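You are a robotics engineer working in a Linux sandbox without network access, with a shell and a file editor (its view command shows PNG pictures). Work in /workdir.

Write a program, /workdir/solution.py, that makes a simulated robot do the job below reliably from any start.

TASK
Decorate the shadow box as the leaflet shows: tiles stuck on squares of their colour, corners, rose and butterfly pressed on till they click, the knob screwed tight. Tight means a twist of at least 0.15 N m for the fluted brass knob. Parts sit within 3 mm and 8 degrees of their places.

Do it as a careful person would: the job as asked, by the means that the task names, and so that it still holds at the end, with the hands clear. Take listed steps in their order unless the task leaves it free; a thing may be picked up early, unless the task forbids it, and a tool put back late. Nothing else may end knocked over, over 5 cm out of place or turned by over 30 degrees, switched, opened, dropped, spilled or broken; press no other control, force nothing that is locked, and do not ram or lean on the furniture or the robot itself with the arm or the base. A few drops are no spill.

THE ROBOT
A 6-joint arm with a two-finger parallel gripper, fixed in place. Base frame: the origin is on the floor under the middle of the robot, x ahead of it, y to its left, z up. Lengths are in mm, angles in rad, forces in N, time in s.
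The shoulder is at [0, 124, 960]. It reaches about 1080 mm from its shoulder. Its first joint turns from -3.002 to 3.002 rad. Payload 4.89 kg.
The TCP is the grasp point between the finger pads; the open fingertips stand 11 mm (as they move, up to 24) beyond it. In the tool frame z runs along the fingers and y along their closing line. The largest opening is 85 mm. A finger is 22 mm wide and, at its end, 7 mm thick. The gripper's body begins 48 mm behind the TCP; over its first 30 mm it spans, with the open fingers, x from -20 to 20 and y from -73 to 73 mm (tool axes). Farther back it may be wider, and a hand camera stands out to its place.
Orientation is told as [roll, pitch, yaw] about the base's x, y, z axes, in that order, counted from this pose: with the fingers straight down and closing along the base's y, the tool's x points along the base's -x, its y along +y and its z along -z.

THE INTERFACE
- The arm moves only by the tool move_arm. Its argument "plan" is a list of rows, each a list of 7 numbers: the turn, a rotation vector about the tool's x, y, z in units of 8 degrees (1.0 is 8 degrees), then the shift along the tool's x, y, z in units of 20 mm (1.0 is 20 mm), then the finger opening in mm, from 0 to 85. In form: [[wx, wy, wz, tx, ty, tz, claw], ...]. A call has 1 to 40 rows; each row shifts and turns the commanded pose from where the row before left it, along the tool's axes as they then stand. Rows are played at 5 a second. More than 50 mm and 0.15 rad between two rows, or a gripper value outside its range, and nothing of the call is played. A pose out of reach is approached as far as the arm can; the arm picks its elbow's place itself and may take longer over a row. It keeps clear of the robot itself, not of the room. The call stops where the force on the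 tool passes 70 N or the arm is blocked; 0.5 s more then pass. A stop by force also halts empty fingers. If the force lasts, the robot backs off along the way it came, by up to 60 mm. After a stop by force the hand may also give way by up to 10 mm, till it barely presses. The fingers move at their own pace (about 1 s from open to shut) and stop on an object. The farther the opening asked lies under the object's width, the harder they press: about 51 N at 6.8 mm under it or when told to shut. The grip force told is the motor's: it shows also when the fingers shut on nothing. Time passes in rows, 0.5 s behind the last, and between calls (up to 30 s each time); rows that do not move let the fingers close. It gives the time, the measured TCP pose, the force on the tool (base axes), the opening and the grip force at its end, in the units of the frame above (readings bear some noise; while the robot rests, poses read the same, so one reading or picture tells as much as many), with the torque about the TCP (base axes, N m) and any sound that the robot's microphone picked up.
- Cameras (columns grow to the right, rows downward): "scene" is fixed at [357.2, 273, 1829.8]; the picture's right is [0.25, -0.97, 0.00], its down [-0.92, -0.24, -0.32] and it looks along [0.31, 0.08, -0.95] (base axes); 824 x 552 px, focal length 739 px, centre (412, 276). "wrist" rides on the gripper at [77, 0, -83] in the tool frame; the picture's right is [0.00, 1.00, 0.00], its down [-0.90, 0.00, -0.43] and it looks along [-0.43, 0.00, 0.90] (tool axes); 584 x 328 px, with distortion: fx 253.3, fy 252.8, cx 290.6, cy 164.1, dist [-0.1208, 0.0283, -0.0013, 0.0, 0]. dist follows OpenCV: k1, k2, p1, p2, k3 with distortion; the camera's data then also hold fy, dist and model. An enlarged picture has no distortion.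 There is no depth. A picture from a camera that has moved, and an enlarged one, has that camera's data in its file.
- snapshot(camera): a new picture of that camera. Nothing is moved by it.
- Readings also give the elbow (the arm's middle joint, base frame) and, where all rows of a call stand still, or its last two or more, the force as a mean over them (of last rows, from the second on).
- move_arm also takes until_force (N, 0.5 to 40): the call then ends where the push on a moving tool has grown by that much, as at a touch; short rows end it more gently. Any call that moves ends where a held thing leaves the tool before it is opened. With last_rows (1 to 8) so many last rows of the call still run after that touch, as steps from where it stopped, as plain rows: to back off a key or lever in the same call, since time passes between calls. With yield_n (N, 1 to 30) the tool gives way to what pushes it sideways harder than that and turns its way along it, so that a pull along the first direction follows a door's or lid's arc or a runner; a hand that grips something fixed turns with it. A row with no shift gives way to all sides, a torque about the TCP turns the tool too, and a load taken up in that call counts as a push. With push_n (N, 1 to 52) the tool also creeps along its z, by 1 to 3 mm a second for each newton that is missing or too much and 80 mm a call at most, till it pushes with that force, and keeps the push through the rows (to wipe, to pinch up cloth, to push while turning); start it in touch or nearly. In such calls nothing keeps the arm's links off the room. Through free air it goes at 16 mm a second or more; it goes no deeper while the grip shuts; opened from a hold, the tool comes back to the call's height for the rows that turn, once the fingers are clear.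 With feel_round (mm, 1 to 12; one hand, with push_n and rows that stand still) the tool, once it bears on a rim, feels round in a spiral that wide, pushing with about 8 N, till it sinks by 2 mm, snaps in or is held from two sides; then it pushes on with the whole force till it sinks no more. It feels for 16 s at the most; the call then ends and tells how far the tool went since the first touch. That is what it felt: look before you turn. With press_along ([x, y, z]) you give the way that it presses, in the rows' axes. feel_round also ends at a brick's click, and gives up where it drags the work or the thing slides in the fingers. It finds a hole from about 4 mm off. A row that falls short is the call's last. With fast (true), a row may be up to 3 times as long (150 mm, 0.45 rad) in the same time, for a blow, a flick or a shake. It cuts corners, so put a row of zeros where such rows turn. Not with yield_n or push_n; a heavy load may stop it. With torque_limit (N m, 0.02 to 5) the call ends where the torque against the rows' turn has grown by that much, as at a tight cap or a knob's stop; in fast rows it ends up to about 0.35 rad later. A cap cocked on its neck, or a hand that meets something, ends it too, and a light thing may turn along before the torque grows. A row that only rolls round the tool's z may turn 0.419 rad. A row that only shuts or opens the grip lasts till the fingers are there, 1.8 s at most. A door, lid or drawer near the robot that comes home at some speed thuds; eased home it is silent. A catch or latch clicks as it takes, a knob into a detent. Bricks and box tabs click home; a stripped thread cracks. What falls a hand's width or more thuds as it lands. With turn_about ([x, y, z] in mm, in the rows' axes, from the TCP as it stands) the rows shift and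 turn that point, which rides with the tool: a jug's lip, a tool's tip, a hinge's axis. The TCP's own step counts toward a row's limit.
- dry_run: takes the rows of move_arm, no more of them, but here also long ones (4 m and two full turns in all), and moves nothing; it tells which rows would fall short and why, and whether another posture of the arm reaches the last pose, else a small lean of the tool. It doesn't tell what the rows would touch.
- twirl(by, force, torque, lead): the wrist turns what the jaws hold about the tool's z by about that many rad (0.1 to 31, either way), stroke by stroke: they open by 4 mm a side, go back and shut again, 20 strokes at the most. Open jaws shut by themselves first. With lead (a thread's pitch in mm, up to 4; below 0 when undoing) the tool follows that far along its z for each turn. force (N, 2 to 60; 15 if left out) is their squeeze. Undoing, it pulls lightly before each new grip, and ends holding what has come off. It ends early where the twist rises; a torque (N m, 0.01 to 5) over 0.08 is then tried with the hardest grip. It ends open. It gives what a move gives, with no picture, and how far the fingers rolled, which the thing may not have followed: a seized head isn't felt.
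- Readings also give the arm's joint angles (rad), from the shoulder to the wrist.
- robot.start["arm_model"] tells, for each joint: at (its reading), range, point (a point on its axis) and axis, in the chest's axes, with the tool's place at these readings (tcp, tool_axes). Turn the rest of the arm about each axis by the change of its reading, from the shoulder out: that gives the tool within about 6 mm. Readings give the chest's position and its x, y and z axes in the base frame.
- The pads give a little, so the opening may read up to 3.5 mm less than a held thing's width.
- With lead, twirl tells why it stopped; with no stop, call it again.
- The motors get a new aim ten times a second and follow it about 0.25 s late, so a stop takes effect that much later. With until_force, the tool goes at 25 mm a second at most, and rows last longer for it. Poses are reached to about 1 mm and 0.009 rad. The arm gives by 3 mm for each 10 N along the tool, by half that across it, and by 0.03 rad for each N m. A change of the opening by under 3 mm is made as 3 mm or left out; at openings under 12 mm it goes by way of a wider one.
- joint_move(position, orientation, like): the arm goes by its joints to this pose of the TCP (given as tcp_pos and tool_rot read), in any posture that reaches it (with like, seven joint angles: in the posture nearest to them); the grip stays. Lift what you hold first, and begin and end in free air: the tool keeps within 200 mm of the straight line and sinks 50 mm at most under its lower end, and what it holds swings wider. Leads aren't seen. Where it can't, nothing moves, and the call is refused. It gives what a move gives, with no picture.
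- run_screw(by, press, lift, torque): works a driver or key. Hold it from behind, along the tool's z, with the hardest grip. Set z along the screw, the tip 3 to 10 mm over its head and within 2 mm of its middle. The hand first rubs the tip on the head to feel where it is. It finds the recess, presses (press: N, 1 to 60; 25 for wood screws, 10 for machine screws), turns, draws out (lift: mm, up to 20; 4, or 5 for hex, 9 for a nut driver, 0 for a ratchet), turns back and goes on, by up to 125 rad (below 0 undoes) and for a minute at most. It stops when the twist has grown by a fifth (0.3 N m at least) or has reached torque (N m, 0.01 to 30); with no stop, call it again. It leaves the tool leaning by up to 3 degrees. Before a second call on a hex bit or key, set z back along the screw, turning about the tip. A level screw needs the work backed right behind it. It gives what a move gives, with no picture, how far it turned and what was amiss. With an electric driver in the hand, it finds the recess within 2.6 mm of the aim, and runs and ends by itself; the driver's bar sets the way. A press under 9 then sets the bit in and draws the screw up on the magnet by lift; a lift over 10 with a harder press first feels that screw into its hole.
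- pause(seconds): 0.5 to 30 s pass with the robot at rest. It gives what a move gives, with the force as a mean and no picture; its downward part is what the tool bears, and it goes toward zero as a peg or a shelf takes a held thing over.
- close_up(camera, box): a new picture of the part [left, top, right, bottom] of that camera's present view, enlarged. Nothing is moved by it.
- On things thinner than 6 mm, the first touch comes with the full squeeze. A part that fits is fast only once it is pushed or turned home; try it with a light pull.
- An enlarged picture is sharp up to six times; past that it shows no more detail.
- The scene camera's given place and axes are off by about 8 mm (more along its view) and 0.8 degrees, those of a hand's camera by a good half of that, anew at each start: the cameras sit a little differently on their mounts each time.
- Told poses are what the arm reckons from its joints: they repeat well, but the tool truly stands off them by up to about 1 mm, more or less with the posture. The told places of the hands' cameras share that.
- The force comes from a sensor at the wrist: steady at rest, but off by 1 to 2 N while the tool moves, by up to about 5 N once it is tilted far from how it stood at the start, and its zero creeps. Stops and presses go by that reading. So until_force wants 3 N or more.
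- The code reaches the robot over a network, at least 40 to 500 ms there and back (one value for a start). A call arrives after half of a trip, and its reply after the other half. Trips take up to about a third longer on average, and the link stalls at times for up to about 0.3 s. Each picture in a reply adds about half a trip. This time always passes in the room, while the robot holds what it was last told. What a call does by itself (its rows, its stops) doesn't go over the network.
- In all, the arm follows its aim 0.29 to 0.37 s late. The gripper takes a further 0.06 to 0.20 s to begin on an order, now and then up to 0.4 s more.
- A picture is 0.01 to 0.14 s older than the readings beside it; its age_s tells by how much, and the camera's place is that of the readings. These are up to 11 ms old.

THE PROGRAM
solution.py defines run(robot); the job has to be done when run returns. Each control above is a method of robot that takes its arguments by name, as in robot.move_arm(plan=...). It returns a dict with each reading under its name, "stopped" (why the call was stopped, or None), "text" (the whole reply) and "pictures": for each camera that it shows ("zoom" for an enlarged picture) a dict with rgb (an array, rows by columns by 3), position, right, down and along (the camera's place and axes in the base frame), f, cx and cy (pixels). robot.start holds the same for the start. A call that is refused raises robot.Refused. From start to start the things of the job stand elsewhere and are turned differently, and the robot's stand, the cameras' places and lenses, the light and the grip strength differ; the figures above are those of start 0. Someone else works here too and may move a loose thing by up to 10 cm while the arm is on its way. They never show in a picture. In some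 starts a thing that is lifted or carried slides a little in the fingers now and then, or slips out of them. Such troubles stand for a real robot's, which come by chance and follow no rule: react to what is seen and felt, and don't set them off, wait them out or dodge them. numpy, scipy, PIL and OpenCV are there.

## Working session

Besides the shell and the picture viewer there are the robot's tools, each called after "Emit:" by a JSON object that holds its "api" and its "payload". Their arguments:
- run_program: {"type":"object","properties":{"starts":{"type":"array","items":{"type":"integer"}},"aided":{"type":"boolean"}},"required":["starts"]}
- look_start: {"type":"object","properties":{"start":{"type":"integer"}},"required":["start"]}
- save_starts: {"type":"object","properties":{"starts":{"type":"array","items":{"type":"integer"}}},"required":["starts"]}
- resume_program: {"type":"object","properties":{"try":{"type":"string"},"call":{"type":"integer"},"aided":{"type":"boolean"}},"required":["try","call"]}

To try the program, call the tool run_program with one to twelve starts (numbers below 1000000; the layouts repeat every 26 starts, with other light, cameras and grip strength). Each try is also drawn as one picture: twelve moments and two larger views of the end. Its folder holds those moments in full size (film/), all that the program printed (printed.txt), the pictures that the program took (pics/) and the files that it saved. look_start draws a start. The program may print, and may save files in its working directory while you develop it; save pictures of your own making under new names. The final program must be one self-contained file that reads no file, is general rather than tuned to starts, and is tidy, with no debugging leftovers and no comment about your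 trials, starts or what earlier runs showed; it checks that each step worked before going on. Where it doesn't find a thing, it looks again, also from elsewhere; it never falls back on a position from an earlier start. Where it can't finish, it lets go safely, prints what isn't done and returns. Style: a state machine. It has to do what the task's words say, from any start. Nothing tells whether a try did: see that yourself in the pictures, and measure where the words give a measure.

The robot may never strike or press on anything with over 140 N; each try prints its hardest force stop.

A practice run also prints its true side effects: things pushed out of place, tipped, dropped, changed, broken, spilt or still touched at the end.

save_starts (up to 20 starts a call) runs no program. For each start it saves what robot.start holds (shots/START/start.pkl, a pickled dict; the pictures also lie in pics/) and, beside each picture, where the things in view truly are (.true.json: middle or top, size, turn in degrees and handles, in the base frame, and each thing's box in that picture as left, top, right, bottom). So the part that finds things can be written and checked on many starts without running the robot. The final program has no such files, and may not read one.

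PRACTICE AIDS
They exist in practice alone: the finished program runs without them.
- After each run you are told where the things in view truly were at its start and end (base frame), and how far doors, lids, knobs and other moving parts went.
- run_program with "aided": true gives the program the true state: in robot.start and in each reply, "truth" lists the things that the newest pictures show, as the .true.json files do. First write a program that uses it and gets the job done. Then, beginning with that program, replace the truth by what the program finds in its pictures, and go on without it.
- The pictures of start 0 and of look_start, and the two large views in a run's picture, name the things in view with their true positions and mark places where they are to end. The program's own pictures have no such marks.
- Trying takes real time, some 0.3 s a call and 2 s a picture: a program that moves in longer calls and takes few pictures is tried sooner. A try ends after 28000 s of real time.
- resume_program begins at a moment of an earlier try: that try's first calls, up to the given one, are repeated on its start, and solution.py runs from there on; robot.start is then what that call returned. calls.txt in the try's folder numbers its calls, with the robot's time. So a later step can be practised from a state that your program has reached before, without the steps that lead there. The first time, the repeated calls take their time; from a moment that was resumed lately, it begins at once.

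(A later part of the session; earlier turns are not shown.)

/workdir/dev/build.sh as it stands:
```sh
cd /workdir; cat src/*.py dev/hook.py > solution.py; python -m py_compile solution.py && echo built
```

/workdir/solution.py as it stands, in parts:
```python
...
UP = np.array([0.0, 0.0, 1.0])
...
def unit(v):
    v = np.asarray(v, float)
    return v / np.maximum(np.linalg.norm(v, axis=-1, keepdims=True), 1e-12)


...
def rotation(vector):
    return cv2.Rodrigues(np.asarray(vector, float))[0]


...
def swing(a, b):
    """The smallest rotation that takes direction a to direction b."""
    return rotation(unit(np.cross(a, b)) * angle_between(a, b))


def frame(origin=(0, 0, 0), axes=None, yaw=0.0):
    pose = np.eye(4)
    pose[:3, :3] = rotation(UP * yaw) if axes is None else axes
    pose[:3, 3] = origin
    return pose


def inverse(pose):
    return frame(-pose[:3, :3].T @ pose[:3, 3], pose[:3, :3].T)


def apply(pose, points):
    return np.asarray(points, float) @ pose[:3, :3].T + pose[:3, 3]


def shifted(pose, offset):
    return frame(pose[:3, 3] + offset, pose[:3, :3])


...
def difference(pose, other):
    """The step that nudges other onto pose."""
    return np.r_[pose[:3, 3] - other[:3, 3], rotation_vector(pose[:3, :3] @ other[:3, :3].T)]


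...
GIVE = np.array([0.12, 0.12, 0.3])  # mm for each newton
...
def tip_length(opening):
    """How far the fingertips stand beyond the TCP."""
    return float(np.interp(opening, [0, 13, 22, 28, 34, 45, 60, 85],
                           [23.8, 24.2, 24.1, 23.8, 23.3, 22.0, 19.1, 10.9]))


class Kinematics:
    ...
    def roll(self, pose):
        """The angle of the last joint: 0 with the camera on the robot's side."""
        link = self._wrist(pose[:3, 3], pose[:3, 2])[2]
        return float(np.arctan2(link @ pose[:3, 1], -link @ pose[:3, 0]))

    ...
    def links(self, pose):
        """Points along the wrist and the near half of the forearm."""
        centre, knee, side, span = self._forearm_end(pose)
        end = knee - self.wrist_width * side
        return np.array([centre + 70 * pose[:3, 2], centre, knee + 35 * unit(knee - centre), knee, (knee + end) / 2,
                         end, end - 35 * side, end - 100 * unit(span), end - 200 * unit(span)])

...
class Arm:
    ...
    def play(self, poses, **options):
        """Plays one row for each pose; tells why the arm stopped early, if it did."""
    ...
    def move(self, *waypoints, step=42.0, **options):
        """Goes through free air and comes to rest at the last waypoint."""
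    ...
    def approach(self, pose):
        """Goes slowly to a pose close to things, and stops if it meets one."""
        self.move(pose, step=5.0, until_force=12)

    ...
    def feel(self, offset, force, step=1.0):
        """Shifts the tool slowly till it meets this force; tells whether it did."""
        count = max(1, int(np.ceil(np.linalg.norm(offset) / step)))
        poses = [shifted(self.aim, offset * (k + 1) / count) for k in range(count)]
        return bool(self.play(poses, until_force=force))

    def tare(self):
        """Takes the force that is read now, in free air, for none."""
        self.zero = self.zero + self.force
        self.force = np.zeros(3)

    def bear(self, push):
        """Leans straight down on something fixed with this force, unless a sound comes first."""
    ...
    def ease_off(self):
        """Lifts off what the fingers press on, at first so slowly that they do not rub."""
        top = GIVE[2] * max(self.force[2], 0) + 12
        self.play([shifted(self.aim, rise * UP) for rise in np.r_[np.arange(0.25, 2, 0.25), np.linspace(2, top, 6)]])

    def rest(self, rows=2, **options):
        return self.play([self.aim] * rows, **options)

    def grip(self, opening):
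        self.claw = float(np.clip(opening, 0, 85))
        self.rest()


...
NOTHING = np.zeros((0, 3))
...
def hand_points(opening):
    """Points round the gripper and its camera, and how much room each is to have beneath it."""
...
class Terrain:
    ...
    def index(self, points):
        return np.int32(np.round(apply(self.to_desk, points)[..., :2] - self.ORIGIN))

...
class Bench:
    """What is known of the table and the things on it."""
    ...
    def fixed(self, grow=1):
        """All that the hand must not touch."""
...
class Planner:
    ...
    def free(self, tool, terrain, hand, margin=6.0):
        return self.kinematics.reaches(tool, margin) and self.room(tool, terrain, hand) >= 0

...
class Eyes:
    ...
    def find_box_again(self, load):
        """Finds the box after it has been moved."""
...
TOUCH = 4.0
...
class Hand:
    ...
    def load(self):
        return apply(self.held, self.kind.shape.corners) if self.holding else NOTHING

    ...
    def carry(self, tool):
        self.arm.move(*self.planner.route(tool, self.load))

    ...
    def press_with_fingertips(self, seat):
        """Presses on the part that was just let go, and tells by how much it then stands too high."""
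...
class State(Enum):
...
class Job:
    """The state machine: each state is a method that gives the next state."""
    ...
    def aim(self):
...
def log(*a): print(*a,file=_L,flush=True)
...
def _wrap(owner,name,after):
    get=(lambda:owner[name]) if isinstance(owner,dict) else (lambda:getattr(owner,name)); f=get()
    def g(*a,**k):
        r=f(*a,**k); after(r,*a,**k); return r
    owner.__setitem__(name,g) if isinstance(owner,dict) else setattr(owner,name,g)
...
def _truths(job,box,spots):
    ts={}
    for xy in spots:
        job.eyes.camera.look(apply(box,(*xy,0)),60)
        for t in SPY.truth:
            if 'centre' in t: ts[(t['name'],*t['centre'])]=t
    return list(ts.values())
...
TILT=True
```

```bash
cd /workdir; for r in 035_start187 040_start184 046_start281; do echo == $r; grep -E "^STICKING|^TOUCH" runs/$r/solution.py; awk '/def press_with_fingertips/{p=1} p&&/return/{print;exit} p' runs/$r/solution.py;  awk '/def lower_onto/{p=1} p&&/^$/{exit} p' runs/$r/solution.py | tail -7; done; echo; awk '/^TREAT/{p=1} /^Job.fasten/{exit} p' runs/034_start142/solution.py; python - <<'E'
import json,glob
t=json.load(open(glob.glob('/workdir/shots/0/pics/*scene.true.json')[0])); t=t if isinstance(t,list) else t.get('things',t)
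print(str(t)[:900])
E
awk '/LOCATE/{n++} n==5' runs/059_start325/log.txt | cut -c1-170
```

```text
== 035_start187
TOUCH = 4.0
STICKING = 3.5  # a harder press rubs sideways and tears the glue
    def press_with_fingertips(self, seat):
        """Presses on the part that was just let go, and tells by how much it then stands too high."""
        arm = self.arm
        arm.grip(0)
        axes = swing(arm.aim[:3, 2], -UP) @ arm.aim[:3, :3]
        tool = frame(apply(seat, (self.kind.shape.height + tip_length(0)) * UP), axes)
        arm.approach(shifted(tool, 13 * UP))
        arm.tare()
        arm.feel(-11 * UP, TOUCH, step=1.5)
        arm.rest()
        arm.bear(STICKING)
        arm.rest(4)
        if arm.pose[2, 3] < tool[2, 3] - 4:
            raise Setback(f"the {self.kind.name} is not under the fingertips")
        if self.kind in CLICKS:
            self.press_home()
        excess = arm.pose[2, 3] - tool[2, 3]
        arm.move(self.planner.above(arm.aim, 30), step=5.0)
        arm.grip(70)
        return excess
        for _ in range(4):
            if not arm.feel(-(self.height_over(seat) + 6) * UP, TOUCH, step=0.9):
                raise Setback(f"the {self.kind.name} met nothing where the box should be")
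            arm.rest()
            if arm.force[2] > 2 or self.height_over(seat) < 3:
                break
        arm.bear(1.5 * TOUCH)
== 040_start184
TOUCH = 4.0
STICKING = 3.5  # a harder press rubs sideways and tears the glue
    def press_with_fingertips(self, seat):
        """Presses on the part that was just let go, and tells by how much it then stands too high."""
        arm = self.arm
        arm.grip(0)
        axes = swing(arm.aim[:3, 2], -UP) @ arm.aim[:3, :3]
        tool = frame(apply(seat, (self.kind.shape.height + tip_length(0)) * UP), axes)
        arm.approach(shifted(tool, 13 * UP))
        arm.tare()
        arm.feel(-11 * UP, TOUCH, step=1.5)
        arm.rest()
        arm.bear(STICKING)
        arm.rest(4)
        if self.kind in CLICKS:
            self.press_home()
        excess = arm.pose[2, 3] - tool[2, 3]
        arm.ease_off()
        arm.move(self.planner.above(arm.aim, 30), step=5.0)
        arm.grip(70)
        return excess
        for _ in range(4):
            if not arm.feel(-(self.height_over(seat) + 6) * UP, TOUCH, step=0.9):
                raise Setback(f"the {self.kind.name} met nothing where the box should be")
            arm.rest()
            if arm.force[2] > 2 or self.height_over(seat) < 3:
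                break
        arm.bear(1.5 * TOUCH)
== 046_start281
TOUCH = 4.0
STICKING = (12.0, 4.0)  # a firm press beds a tile but may rub it loose; a light one then bonds it
    def press_with_fingertips(self, seat):
        """Presses on the part that was just let go, and tells by how much it then stands too high."""
        arm = self.arm
        arm.grip(0)
        axes = swing(arm.aim[:3, 2], -UP) @ arm.aim[:3, :3]
        tool = frame(apply(seat, (self.kind.shape.height + tip_length(0)) * UP), axes)
        for push in STICKING if self.kind.tile else STICKING[-1:]:
            arm.approach(shifted(tool, 13 * UP))
            arm.rest(4)
            arm.tare()
            arm.feel(-11 * UP, TOUCH, step=1.5)
            arm.rest()
            arm.bear(push)
            arm.rest(6)
            if self.kind in CLICKS:
                self.press_home()
            excess = arm.pose[2, 3] - tool[2, 3]
            arm.ease_off()
        arm.move(self.planner.above(arm.aim, 20), step=5.0)
        arm.grip(70)
        return excess
        for _ in range(4):
            if not arm.feel(-(self.height_over(seat) + 6) * UP, TOUCH, step=0.9):
                raise Setback(f"the {self.kind.name} met nothing where the box should be")
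            arm.rest()
            if arm.force[2] > 2 or self.height_over(seat) < 3:
                break
        arm.bear(1.5 * TOUCH)

TREAT=[('shove',15),('gripped',25)]*5; DONE=[]
def _tip(j):
    arm=j.arm; arm.grip(0)
    axes=swing(arm.aim[:3,2],-UP)@arm.aim[:3,:3]; tool=frame(apply(j.seat,(9+tip_length(0))*UP),axes)
    arm.approach(shifted(tool,10*UP)); arm.approach(shifted(tool,2*UP)); arm.rest(); arm.tare()
def _to(arm,f):
    for k in range(20):
        if arm.force[2]>f-1: break
        arm.play([shifted(arm.aim,-(0.35 if f<9 else 1.5)*UP)]*3)
def _f(j):
    h=j.hand; arm=j.arm; how,f=TREAT[len(DONE)%10]; note=''
    if how=='gripped':
        h.set_tile(j.seat); arm.bear(f); arm.play([shifted(arm.aim,1.5*arm.pose[:3,1]*[1,1,0])]*3); arm.bear(4)
    else:
        tool=j.seat@inverse(h.held); arm.approach(shifted(tool,18*UP)); arm.settle(shifted(tool,2*UP))
    y=arm.pose[:3,1]*[1,1,0]; j.part.pose=j.seat
    if how=='side':
        arm.grip(28); b=arm.aim
        for d in (3,3.6,4.2,4.8,0,-1.5,-2.2,-2.9,-3.5,0): arm.play([shifted(b,d*y)]*6)
    h.let_go(20)
    if how in('tip','down','shove'):
        _tip(j); _to(arm,f); arm.rest(4)
        if how=='down': arm.bear(5); arm.rest(4)
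        if how=='shove': arm.play([shifted(arm.aim,1.5*y)]*3)
        note='[%.1f/%.1f]'%(arm.force[2],np.linalg.norm(arm.force[:2]))
        arm.move(shifted(arm.aim,30*UP),step=5)
    h.press_with_fingertips(j.seat); DONE.append((how+note,j.place)); j.place.done=True; j.effort=0
    return State.CHOOSE
[{'name': 'gessoed shadow box', 'centre': [673.0, 339.0, 758.0], 'size': [254.0, 254.0, 56.0], 'yaw': -92.0, 'tilt': 0, 'foot_top_z': [730.0, 786.0], 'box': [338, 192, 533, 398]}, {'name': 'teal pearl tile', 'centre': [536.0, 57.0, 734.0], 'size': [22.0, 22.0, 9.0], 'yaw': -75.0, 'tilt': 0, 'foot_top_z': [730.0, 739.0]}, {'name': 'pink pearl tile', 'centre': [779.0, 154.0, 743.0], 'size': [22.0, 22.0, 9.0], 'yaw': 111.0, 'tilt': 0, 'foot_top_z': [739.0, 748.0], 'box': [555, 251, 572, 267]}, {'name': 'teal pearl tile', 'centre': [611.0, 66.0, 743.0], 'size': [22.0, 22.0, 9.0], 'yaw': 127.0, 'tilt': 0, 'foot_top_z': [739.0, 748.0], 'box': [589, 368, 610, 388]}, {'name': 'pink pearl tile', 'centre': [810.0, -17.0, 743.0], 'size': [22.0, 22.0, 9.0], 'yaw': -69.0, 'tilt': 0, 'foot_top_z': [739.0, 748.0], 'box': [667, 260, 686, 276]}, {'name': 'teal pearl tile', 'centre': [790.0, 66.0, 743.0],
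LOCATE #198 pink tile
   locate[29] #202 pink tile agree 0.93 [ 664.2 -347.3  738.5] yaw 45 tilt 0.0 | truth d [-0.83  0.69  0.01] yaw 179.6 tilt 0
   grasp open 31.0 lean 0 tooltilt 0 roll 0.1 slack 231
   fit[30] #205 TILE_TOP agree 0.89 d(tool) [ 0.06 -0.11  0.  ] [-0.  -0.  -0.1] | truth d [-0.96  0.65  0.01] yaw -0.3 tilt 0
   took w 21.9 [ 0.28  0.   25.48]
  AIM #210 
   fit[31] #212 BOX_TOP agree 0.82 d(tool) [0.04 0.42 0.  ] [-0. -0.  0.] | truth d [-1.15  1.04  7.45] yaw -0.1 tilt 0
   fit[32] #213 DOT agree 0.95 d(tool) [-0.2  -0.06 -0.  ] [ 0.  0. -0.] 
   fit[33] #214 TILE_SHAPE agree 1.00 d(tool) [-0. -0.  0.] [-0. -0. -0.] | truth d [-1.84  0.64 -0.02] yaw 179.8 tilt 0
   fit[34] #214 TILE_SHAPE agree 1.00 d(tool) [-0.51 -0.    0.72] [-0. -0. -0.] | truth d [-1.34  0.62 -0.74] yaw 179.8 tilt 0
  FASTEN #214 
   put_on [-0.22  0.55  0.41] F [-1.69  1.01  5.27]
  PRESS #225 
   bear 12.0 [-1.12  0.86 11.03] z 798.3
   bear 4.0 [ 0.48 -0.07  3.16] z 798.3
   press_on -0.01
   fit[35] #246 BOX_TOP agree 0.84 d(tool) [-0.06 -0.33 -0.  ] [-0. -0.  0.] | truth d [-0.9   0.64  7.45] yaw -0.1 tilt 0
   fit[36] #247 TILE_TOP agree 0.66 d(tool) [-0.36  0.57 -0.  ] [ 0.   0.  -0.9] | truth d [-0.56 -0.02 -0.  ] yaw 0.8 tilt 0
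   fit[37] #247 TILE_SHAPE agree 0.71 d(tool) [-0.19  1.18  0.  ] [-0.  -0.   0.4] | truth d [-0.7  0.6 -0. ] yaw 179.5 tilt 0
```

```bash
cd /workdir; cat > dev/shear.py <<'E'

CAP=1300; TILT=False
_survey=Job.survey
def _s(j):
    r=_survey(j); b=j.bench
    b.places=b.places[:10]; j.unreviewed=[]
    return r
Job.survey=_s
def _probe(j,sign,tag,d0):
    arm=j.arm; arm.grip(31); base=shifted(j.last_grip,1.5*UP); y=unit(base[:3,1]*(1,1,0))*sign
    arm.approach(shifted(base,d0*y)); arm.rest(4); arm.tare(); b=arm.aim; out=[]; top=0
    for d in np.arange(0.2,7.2-d0,0.2):
        arm.play([shifted(b,d*y)]*3); f=-arm.force@y; x=(arm.pose-base)[:3,3]@y; out.append((x,f)); top=max(top,f)
        if f>14 or top>1 and f<0.4*top: break
    k=next((i for i,o in enumerate(out) if o[1]>0.5),len(out)-1)
    log('PROBE',tag,'x0 %.1f x1 %.1f top %.1f:'%(out[k][0],out[-1][0],top),' '.join('%.1f'%o[1] for o in out[max(k-2,0):]))
    arm.move(base,shifted(base,22*UP),step=5)
    return out[-1][0]
def _slow(j,f):
    arm=j.arm; arm.grip(0)
    axes=swing(arm.aim[:3,2],-UP)@arm.aim[:3,:3]; tool=frame(apply(j.seat,(9+tip_length(0))*UP),axes)
    arm.approach(shifted(tool,10*UP)); arm.approach(shifted(tool,1.5*UP)); arm.rest(); arm.tare()
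    for k in range(20):
        if arm.force[2]>f-0.6: break
        arm.play([shifted(arm.aim,-0.35*UP)]*3)
    arm.rest(4); arm.ease_off()
def _press(j):
    global STICKING
    x=_probe(j,1,'gripped',2.6); sign=1
    for t in ['12+4','slow2','4','12','slow6','25']:
        if time.time()-_T0>CAP: break
        if t.startswith('slow'): _slow(j,float(t[4:]))
        else:
            STICKING=[float(v) for v in t.split('+')]; j.hand.press_with_fingertips(j.seat)
        sign=-sign; x=_probe(j,sign,t,min(max(7.8-x,0),2.6))
    j.place.done=True; j.effort=0; j.arm.grip(70)
    return State.CHOOSE
Job.press=_press
_score=lambda j:None
_save=lambda j:None
E
sh dev/build.sh; cat dev/shear.py >> solution.py; sed -i 's/^CAP=1300/CAP=700/' solution.py
```

```text
built
```

Emit:
{"api": "run_program", "payload": {"starts": [325,331,333], "aided": true}}

```text
start 325: the program ran to its end; ended at 970 s after 610 calls; force stops 0; side effects: sb tile0 is still touched; picture: runs/060_start325/film.png
truly, at the start (base frame, mm): gessoed shadow box middle [657.0, -82.0, 758.0], turned -2.0 degrees; teal pearl tile middle [720.0, -288.0, 743.0], turned -116.0 degrees; pink pearl tile middle [661.0, -323.0, 743.0], turned 152.0 degrees; teal pearl tile middle [822.0, -485.0, 740.0], turned -61.0 degrees; pink pearl tile middle [599.0, -444.0, 743.0], turned 5.0 degrees; teal pearl tile middle [808.0, -397.0, 743.0], turned 59.0 degrees; pink pearl tile middle [836.0, -353.0, 740.0], turned -71.0 degrees; teal pearl tile middle [792.0, -312.0, 743.0], turned -154.0 degrees; pink pearl tile middle [538.0, -413.0, 738.0], turned 170.0 degrees; teal pearl tile middle [716.0, -403.0, 743.0], turned 53.0 degrees; pink pearl tile middle [604.0, -383.0, 743.0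], turned -30.0 degrees; filigree corner middle [552.0, 271.0, 746.0], turned -2.0 degrees; filigree corner middle [728.0, 324.0, 736.0], turned 96.0 degrees; filigree corner middle [627.0, 245.0, 744.0], turned 161.0 degrees; filigree corner middle [542.0, 146.0, 742.0], turned 26.0 degrees; brass keyhole trim middle [758.0, 130.0, 742.0], turned 40.0 degrees
truly, at the end (base frame, mm): gessoed shadow box middle [658.0, -83.0, 758.0], turned -2.0 degrees; teal pearl tile middle [720.0, -287.0, 774.0], turned -116.0 degrees; teal pearl tile middle [822.0, -485.0, 740.0], turned -62.0 degrees; pink pearl tile middle [713.0, -184.0, 770.0], turned 88.0 degrees; teal pearl tile middle [808.0, -397.0, 743.0], turned 59.0 degrees; pink pearl tile middle [836.0, -353.0, 740.0], turned -71.0 degrees; teal pearl tile middle [792.0, -312.0, 743.0], turned -154.0 degrees; pink pearl tile middle [538.0, -413.0, 738.0], turned 170.0 degrees; teal pearl tile middle [716.0, -403.0, 743.0], turned 53.0 degrees; pink pearl tile middle [604.0, -383.0, 743.0], turned -30.0 degrees; filigree corner middle [728.0, 324.0, 736.0], turned 96.0 degrees; filigree corner middle [627.0, 245.0, 744.0], turned 161.0 degrees; brass keyhole trim middle [758.0, 130.0, 742.0], turned 40.0 degrees; fluted brass knob middle [635.0, 140.0, 754.0], turned 147.0 degrees; resin rose middle [650.0, 330.0, 738.0], turned -1.0 degrees; copper butterfly middle [733.0, 232.0, 744.0], turned -90.0 degrees
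crash

start 331: the program ran to its end; ended at 969 s after 590 calls; force stops 0; side effects: none; picture: runs/060_start331/film.png
truly, at the start (base frame, mm): gessoed shadow box middle [515.0, 382.0, 758.0], turned -9.0 degrees; teal pearl tile middle [641.0, 195.0, 743.0], turned -86.0 degrees; pink pearl tile middle [384.0, 158.0, 734.0], turned 178.0 degrees; teal pearl tile middle [665.0, 58.0, 743.0], turned -101.0 degrees; pink pearl tile middle [424.0, 105.0, 743.0], turned 142.0 degrees; teal pearl tile middle [700.0, 140.0, 734.0], turned 124.0 degrees; pink pearl tile middle [538.0, 137.0, 743.0], turned -168.0 degrees; teal pearl tile middle [549.0, 200.0, 743.0], turned -60.0 degrees; pink pearl tile middle [467.0, 208.0, 743.0], turned 9.0 degrees; teal pearl tile middle [647.0, 127.0, 743.0], turned -27.0 degrees; pink pearl tile middle [548.0, 37.0, 743.0], turned 101.0 degrees; filigree corner middle [419.0, 718.0, 744.0], turned 60.0 degrees; filigree corner middle [395.0, 615.0, 744.0], turned 169.0 degrees; filigree corner middle [572.0, 738.0, 744.0], turned -40.0 degrees; filigree corner middle [487.0, 834.0, 736.0], turned 50.0 degrees; brass keyhole trim middle [645.0, 680.0, 742.0], turned -90.0 degrees
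truly, at the end (base frame, mm): gessoed shadow box middle [515.0, 382.0, 758.0], turned -9.0 degrees; teal pearl tile middle [641.0, 195.0, 743.0], turned -86.0 degrees; pink pearl tile middle [384.0, 158.0, 734.0], turned 178.0 degrees; teal pearl tile middle [665.0, 58.0, 743.0], turned -101.0 degrees; pink pearl tile middle [558.0, 271.0, 770.0], turned 171.0 degrees; teal pearl tile middle [700.0, 140.0, 734.0], turned 124.0 degrees; pink pearl tile middle [498.0, 281.0, 770.0], turned 171.0 degrees; teal pearl tile middle [549.0, 200.0, 743.0], turned -60.0 degrees; pink pearl tile middle [467.0, 208.0, 743.0], turned 9.0 degrees; teal pearl tile middle [647.0, 127.0, 743.0], turned -27.0 degrees; pink pearl tile middle [548.0, 37.0, 743.0], turned 101.0 degrees; filigree corner middle [419.0, 718.0, 744.0], turned 60.0 degrees; filigree corner middle [395.0, 615.0, 744.0], turned 169.0 degrees; filigree corner middle [572.0, 738.0, 744.0], turned -40.0 degrees; filigree corner middle [487.0, 834.0, 736.0], turned 50.0 degrees; brass keyhole trim middle [645.0, 680.0, 742.0], turned -90.0 degrees
crash

start 333: the program ran to its end; ended at 971 s after 601 calls; force stops 0; side effects: none; picture: runs/060_start333/film.png
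truly, at the start (base frame, mm): gessoed shadow box middle [619.0, 154.0, 758.0], turned -85.0 degrees; teal pearl tile middle [491.0, -198.0, 739.0], turned 170.0 degrees; pink pearl tile middle [611.0, -50.0, 743.0], turned -80.0 degrees; teal pearl tile middle [556.0, -199.0, 743.0], turned -68.0 degrees; pink pearl tile middle [735.0, -108.0, 743.0], turned -98.0 degrees; teal pearl tile middle [788.0, -167.0, 740.0], turned -59.0 degrees; pink pearl tile middle [746.0, -228.0, 743.0], turned 39.0 degrees; teal pearl tile middle [492.0, -85.0, 740.0], turned -56.0 degrees; pink pearl tile middle [680.0, -22.0, 739.0], turned -92.0 degrees; teal pearl tile middle [625.0, -238.0, 740.0], turned 139.0 degrees; pink pearl tile middle [549.0, -249.0, 734.0], turned -16.0 degrees; filigree corner middle [480.0, 447.0, 740.0], turned 106.0 degrees; filigree corner middle [582.0, 578.0, 736.0], turned 145.0 degrees; filigree corner middle [675.0, 528.0, 745.0], turned -138.0 degrees; filigree corner middle [589.0, 416.0, 744.0], turned -57.0 degrees; brass keyhole trim middle [847.0, 479.0, 734.0], turned 14.0 degrees
truly, at the end (base frame, mm): gessoed shadow box middle [619.0, 152.0, 758.0], turned -85.0 degrees; teal pearl tile middle [491.0, -198.0, 739.0], turned 171.0 degrees; pink pearl tile middle [640.0, 260.0, 770.0], turned -85.0 degrees; teal pearl tile middle [513.0, 177.0, 770.0], turned 5.0 degrees; pink pearl tile middle [735.0, -108.0, 743.0], turned -98.0 degrees; teal pearl tile middle [788.0, -167.0, 740.0], turned -59.0 degrees; pink pearl tile middle [746.0, -228.0, 743.0], turned 39.0 degrees; teal pearl tile middle [492.0, -85.0, 740.0], turned -56.0 degrees; pink pearl tile middle [680.0, -22.0, 739.0], turned -91.0 degrees; teal pearl tile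 middle [625.0, -238.0, 740.0], turned 139.0 degrees; pink pearl tile middle [549.0, -249.0, 734.0], turned -16.0 degrees; filigree corner middle [480.0, 447.0, 740.0], turned 106.0 degrees; filigree corner middle [582.0, 578.0, 736.0], turned 145.0 degrees; filigree corner middle [675.0, 528.0, 745.0], turned -138.0 degrees; filigree corner middle [589.0, 416.0, 744.0], turned -57.0 degrees; brass keyhole trim middle [847.0, 479.0, 734.0], turned 14.0 degrees
crash
```

```bash
cd /workdir; for r in runs/060*; do echo $r; grep -E "^PROBE|!!" $r/log.txt | cut -c7-170; done
```

```text
runs/060_start325
gripped x0 5.9 x1 5.9 top 2.0: 0.4 0.4 1.7 2.0 1.9 2.0
12+4 x0 3.7 x1 4.6 top 2.9: 0.4 0.4 2.6 2.8 2.9 2.9 0.9
slow2 x0 5.4 x1 6.5 top 0.6: 0.0 0.1 0.6 0.2 0.2 0.2 0.2 0.3 0.3 0.3 0.3
4 x0 2.7 x1 6.1 top 1.0: 0.2 0.2 0.7 0.8 -0.5 -0.5 -0.5 -0.5 -0.5 -0.0 -0.0 -0.0 -0.0 1.0 0.6 0.6 0.5 0.7 0.4 0.4 0.3
12 x0 4.1 x1 5.4 top 3.2: 0.4 0.4 3.2 3.2 3.2 3.2 0.3
slow6 x0 5.5 x1 6.5 top 0.8: 0.3 0.3 0.8 0.5 0.5 0.5 0.6 0.5 0.5 0.5 0.5
25 x0 3.5 x1 4.4 top 2.6: 0.2 0.2 2.2 2.6 2.6 2.6 2.6 0.2
gripped x0 6.8 x1 6.8 top 0.7: 0.2 0.3 0.7 0.7 0.7 0.7
12+4 x0 2.6 x1 2.9 top 1.4: 0.2 0.2 1.4 0.5
slow2 x0 6.8 x1 6.8 top 0.5: -0.2 -0.2 -0.2
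4 x0 3.1 x1 2.8 top 1.0: 0.0 0.1 1.0 -0.4
12 x0 6.5 x1 6.5 top 0.3: 0.0 0.3 -0.1
slow6 x0 2.4 x1 4.7 top 5.9: 0.0 0.0 0.8 1.0 1.0 3.0 3.1 3.1 3.1 3.1 3.4 3.6 5.1 5.0 5.0 4.9 5.2 5.1 5.1 5.2 5.1 5.1 5.2 5.8 5.9 5.9
25 x0 5.4 x1 7.2 top 0.5: -0.2 -0.3 0.5 0.3 0.3 0.3 0.3 0.1 0.1 0.1 0.1 0.1 0.1
runs/060_start331
gripped x0 4.0 x1 5.7 top 3.0: -0.2 -0.3 0.5 0.6 0.6 2.4 2.9 3.0 3.0 0.8
12+4 x0 5.3 x1 6.1 top 1.7: -0.1 -0.1 0.9 1.7 1.6 1.6 1.6 -0.5
slow2 x0 3.0 x1 4.9 top 3.6: 0.4 0.4 2.8 2.9 2.9 3.5 3.6 3.6 3.6 0.9
4 x0 5.1 x1 5.4 top 1.4: 0.1 0.1 1.4 0.4
12 x0 4.8 x1 7.0 top 3.2: 0.2 0.2 2.6 3.1 3.1 3.1 3.1 3.2 3.1 0.1
slow6 x0 2.1 x1 7.0 top 0.7: 0.3 0.3 0.5 0.7 0.7 0.7 -0.2 -0.7 -0.7 -0.7 -0.8 -0.7 -0.7 -0.8 -0.8 -0.8 -0.0 0.1 0.1 0.1 0.1 -0.4 -0.6 -0.6 -0.6 -0.2 -0.2
25 x0 2.2 x1 4.4 top 3.2: -0.6 -0.6 0.8 1.1 1.2 1.2 3.1 3.2 3.1 3.1 3.1 0.2
gripped x0 3.7 x1 7.0 top 2.3: 0.0 0.4 0.5 0.5 0.5 1.2 1.2 1.2 1.2 1.2 1.4 1.6 1.6 1.6 1.6 1.3 1.0 1.1 1.0 2.3
12+4 x0 6.4 x1 6.8 top 1.0: 0.1 0.2 1.0 0.6 0.5 0.5 0.5 0.4 0.4
slow2 x0 1.8 x1 4.2 top 1.9: 0.0 0.4 0.5 0.5 0.5 0.3 -0.4 -0.4 -0.4 -0.4 1.3 1.9 1.9 1.9 0.4
4 x0 4.5 x1 5.7 top 1.6: 0.2 0.2 1.0 1.6 1.5 1.6 1.6 0.3
12 x0 3.6 x1 4.4 top 1.3: -0.3 -0.3 0.9 1.3 1.3 1.3 0.5 -0.1
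slow6 x0 7.4 x1 7.4 top 0.2: -1.0 -1.0 0.2
25 x0 2.1 x1 4.9 top 1.6: -0.1 -0.1 0.5 0.6 0.6 0.6 0.2 0.1 0.2 0.1 0.2 1.5 1.6 1.6 1.6 1.6 -0.2
runs/060_start333
gripped x0 4.2 x1 7.4 top 1.3: -0.0 -0.0 0.5 0.6 0.6 0.6 0.6 0.6 0.4 0.4 0.4 0.4 0.3 1.1 1.3 1.3 1.3 1.3 0.1
12+4 x0 2.3 x1 4.0 top 2.8: 0.3 0.3 0.8 0.6 0.5 0.5 0.4 2.6 2.8 2.7 2.0 1.0
slow2 x0 4.6 x1 6.7 top 1.3: 0.5 0.4 1.1 1.2 1.3 1.2 1.2 0.9 0.8 0.8 1.0 1.0 0.9 0.8 0.9 0.9
4 x0 3.0 x1 6.8 top 1.8: -0.0 0.0 0.7 0.1 0.1 0.1 0.1 0.4 0.4 0.4 0.4 0.2 0.2 0.3 0.2 0.2 1.6 1.8 1.8 1.7 1.8 -0.1
12 x0 2.4 x1 6.5 top 1.2: 0.4 0.4 0.7 0.7 0.7 0.7 0.7 0.6 0.5 0.6 0.6 0.6 0.7 0.8 0.9 0.8 0.9 1.2 0.6 0.6 0.6 0.6 0.6 0.5 0.5 0.5
slow6 x0 2.6 x1 6.0 top 4.4: 0.3 0.3 0.6 2.2 2.6 2.6 2.6 2.6 3.1 3.1 4.3 3.4 3.5 4.2 4.2 4.2 4.2 4.2 4.2 4.2 4.3 4.3 4.4 4.4 4.4
25 x0 6.1 x1 6.1 top 0.0: -0.4 -0.4 -0.4
gripped x0 6.6 x1 7.8 top 0.6: 0.1 0.1 0.6 0.2 0.2 -0.6
12+4 x0 1.3 x1 3.4 top 2.9: 0.4 0.4 2.5 2.4 2.5 2.4 2.9 2.9 2.2 0.3
slow2 x0 5.4 x1 6.8 top 1.1: 0.3 0.3 0.8 1.1 1.0 1.1 1.0 0.4
4 x0 2.4 x1 3.6 top 2.7: 0.1 0.1 1.2 2.6 2.6 2.7 0.0
12 x0 7.1 x1 7.1 top 0.0: -0.2 -0.2 -0.2
slow6 x0 2.3 x1 3.4 top 2.0: -0.1 -0.1 1.8 2.0 1.9 1.9 1.9 -0.1
25 x0 7.3 x1 7.3 top 0.1: -0.3 -0.4 -0.4
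```

```bash
cd /workdir; cat > dev/taps.py <<'E'

CAP=5000; TILT=False
_survey=Job.survey
def _s(j):
    r=_survey(j); b=j.bench
    b.places=b.places[:10]; j.unreviewed=[]
    return r
Job.survey=_s
_TOOLS={}
_wrap(Job,'press',lambda r,j:_TOOLS.__setitem__(j.place,inverse(j.bench.box)@j.arm.aim))
_save=lambda j:None
def _light(arm,f,tol=0.5):
    for k in range(12):
        excess=arm.force-f*UP
        if abs(excess[2])<tol: break
        arm.play([shifted(arm.aim,np.clip(0.7*GIVE*excess,(-1,-1,-0.35),(1,1,2)))]*3)
    return k
def _tap(j,tool,how):
    arm=j.arm; kind,lift=how.split('/'); n=0
    arm.move(shifted(tool,18*UP),step=20); arm.approach(shifted(tool,13*UP)); arm.rest(4); arm.tare()
    arm.feel(-11*UP,TOUCH,step=1.5); arm.rest(); peak=arm.force[2]
    if kind=='light': n=_light(arm,1.6)
    else: arm.bear(float(kind))
    arm.rest(6); F=arm.force; p=arm.pose
    if lift=='slow': arm.ease_off()
    else: arm.play([shifted(arm.aim,30*UP)]*3)
    arm.move(shifted(tool,18*UP),step=20)
    return 'peak %.1f F %.1f lat %.1f n %d zero %.1f'%(peak,F[2],np.hypot(*F[:2]),n,arm.force[2])
def _read(job):
    arm=job.arm; b=job.bench; arm.claw=85; job.eyes.find_box_again(NOTHING); ts={}
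    SPY.close_up(camera='wrist',box=[0,0,584,328])
    ts=[t for t in SPY.truth if 'centre' in t]+_truths(job,b.box,[(-103,0),(0,-103)]); tb=[t for t in ts if 'gessoed' in t['name']][0]; box=frame((*tb['centre'][:2],tb['foot_top_z'][0]+36),yaw=np.radians(tb['yaw']))
    return {p:min(np.linalg.norm(apply(box@p.seat,(0,0,4.5))-t['centre']) for t in ts) for p in b.places}
def _tip(job):
    b=job.bench; box=b.box; arm=job.arm; K=arm.kinematics; fixed=Bench(b.desk,shifted(box,-99*UP)).fixed(); opts=[]
    for k in range(2):
        tool=box@frame((103,0,-3),rotation(UP*(k+.5)*np.pi)@np.diag([-1,1,-1])); hinge=box@frame((-127,0,-36)); path=[]
        for a in range(0,61,2):
            p=hinge@frame(axes=rotation((0,-np.radians(a),0)))@inverse(hinge)@tool
            if not job.planner.free(p,fixed,hand_points(48)) or np.linalg.norm((K.links(p)-K.base)[:,:2],axis=1)[:6].min()<190: break
            path.append(p)
        opts.append((len(path),-abs(K.roll(tool)),path))
    n,_,path=max(opts,key=lambda o:o[:2])
    if n<27: raise RuntimeError('no room')
    tool=path[0]; arm.claw=70; job.hand.carry(shifted(tool,60*UP)); arm.move(tool,step=10); arm.grip(30)
    st=arm.play(path+[path[-1]]*4)
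    if not st: arm.play(path[::-1])
    arm.grip(70); arm.move(shifted(arm.aim,60*UP))
    return not st
HOWS=['4/slow','4/fast','light/slow','light/fast']*3+['none','8/slow','8/fast']
def _score(job):
    b=job.bench; arm=job.arm; alive=[p for p in b.places if p.done]; notes={p:('placed','') for p in alive}; rng=np.random.default_rng(int(abs(b.box[0,3])*1000))
    while len(alive)>=3:
        for k in range(3):
            if _tip(job): break
            log('SLIPPED'); _read(job)
        d=_read(job)
        for p in alive: log('TAP',notes[p][0],b.places.index(p),int(d[p]>4.5),'d %.0f'%d[p],notes[p][1])
        alive=[p for p in alive if d[p]<=4.5]
        if time.time()-_T0>CAP-400: break
        arm.grip(0); first=True; last=None
        for p in alive:
            how=rng.choice(HOWS); notes[p]=(how,'')
            if how=='none': continue
            t=b.box@_TOOLS[p]; tool=frame(apply(b.box@p.seat,(9+tip_length(0))*UP),swing(t[:3,2],-UP)@t[:3,:3])
            if last is None or np.linalg.norm(difference(tool,last)[3:])>0.5: job.hand.carry(shifted(tool,18*UP))
            notes[p]=(how,_tap(job,tool,how)); last=tool
E
cat > dev/t49.py <<'E'
import glob,sys,numpy as np,collections
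rows=[(f.split('/')[1][-3:],l.split()) for p in sys.argv[1:] for f in sorted(glob.glob(f'runs/{p}*/log.txt')) for l in open(f) if l.startswith('TAP ')]
by=collections.defaultdict(list)
for r,w in rows: by[w[1]].append(w)
for h,ws in sorted(by.items()):
    s=f'{h:14s} {sum(w[3]=="1" for w in ws)}/{len(ws)}'
    if len(ws[0])>6:
        a=np.array([[float(x) for x in w[7::2]] for w in ws]); s+='  '+' '.join(f'{k} {m:.1f}±{d:.1f}' for k,m,d in zip(ws[0][6::2],a.mean(0),a.std(0)))
    print(s)
for r,w in rows:
    if w[3]=='1': print(r,*w[1:])
E
sh dev/build.sh; cat dev/taps.py >> solution.py; python -m py_compile solution.py
```

```text
built
```

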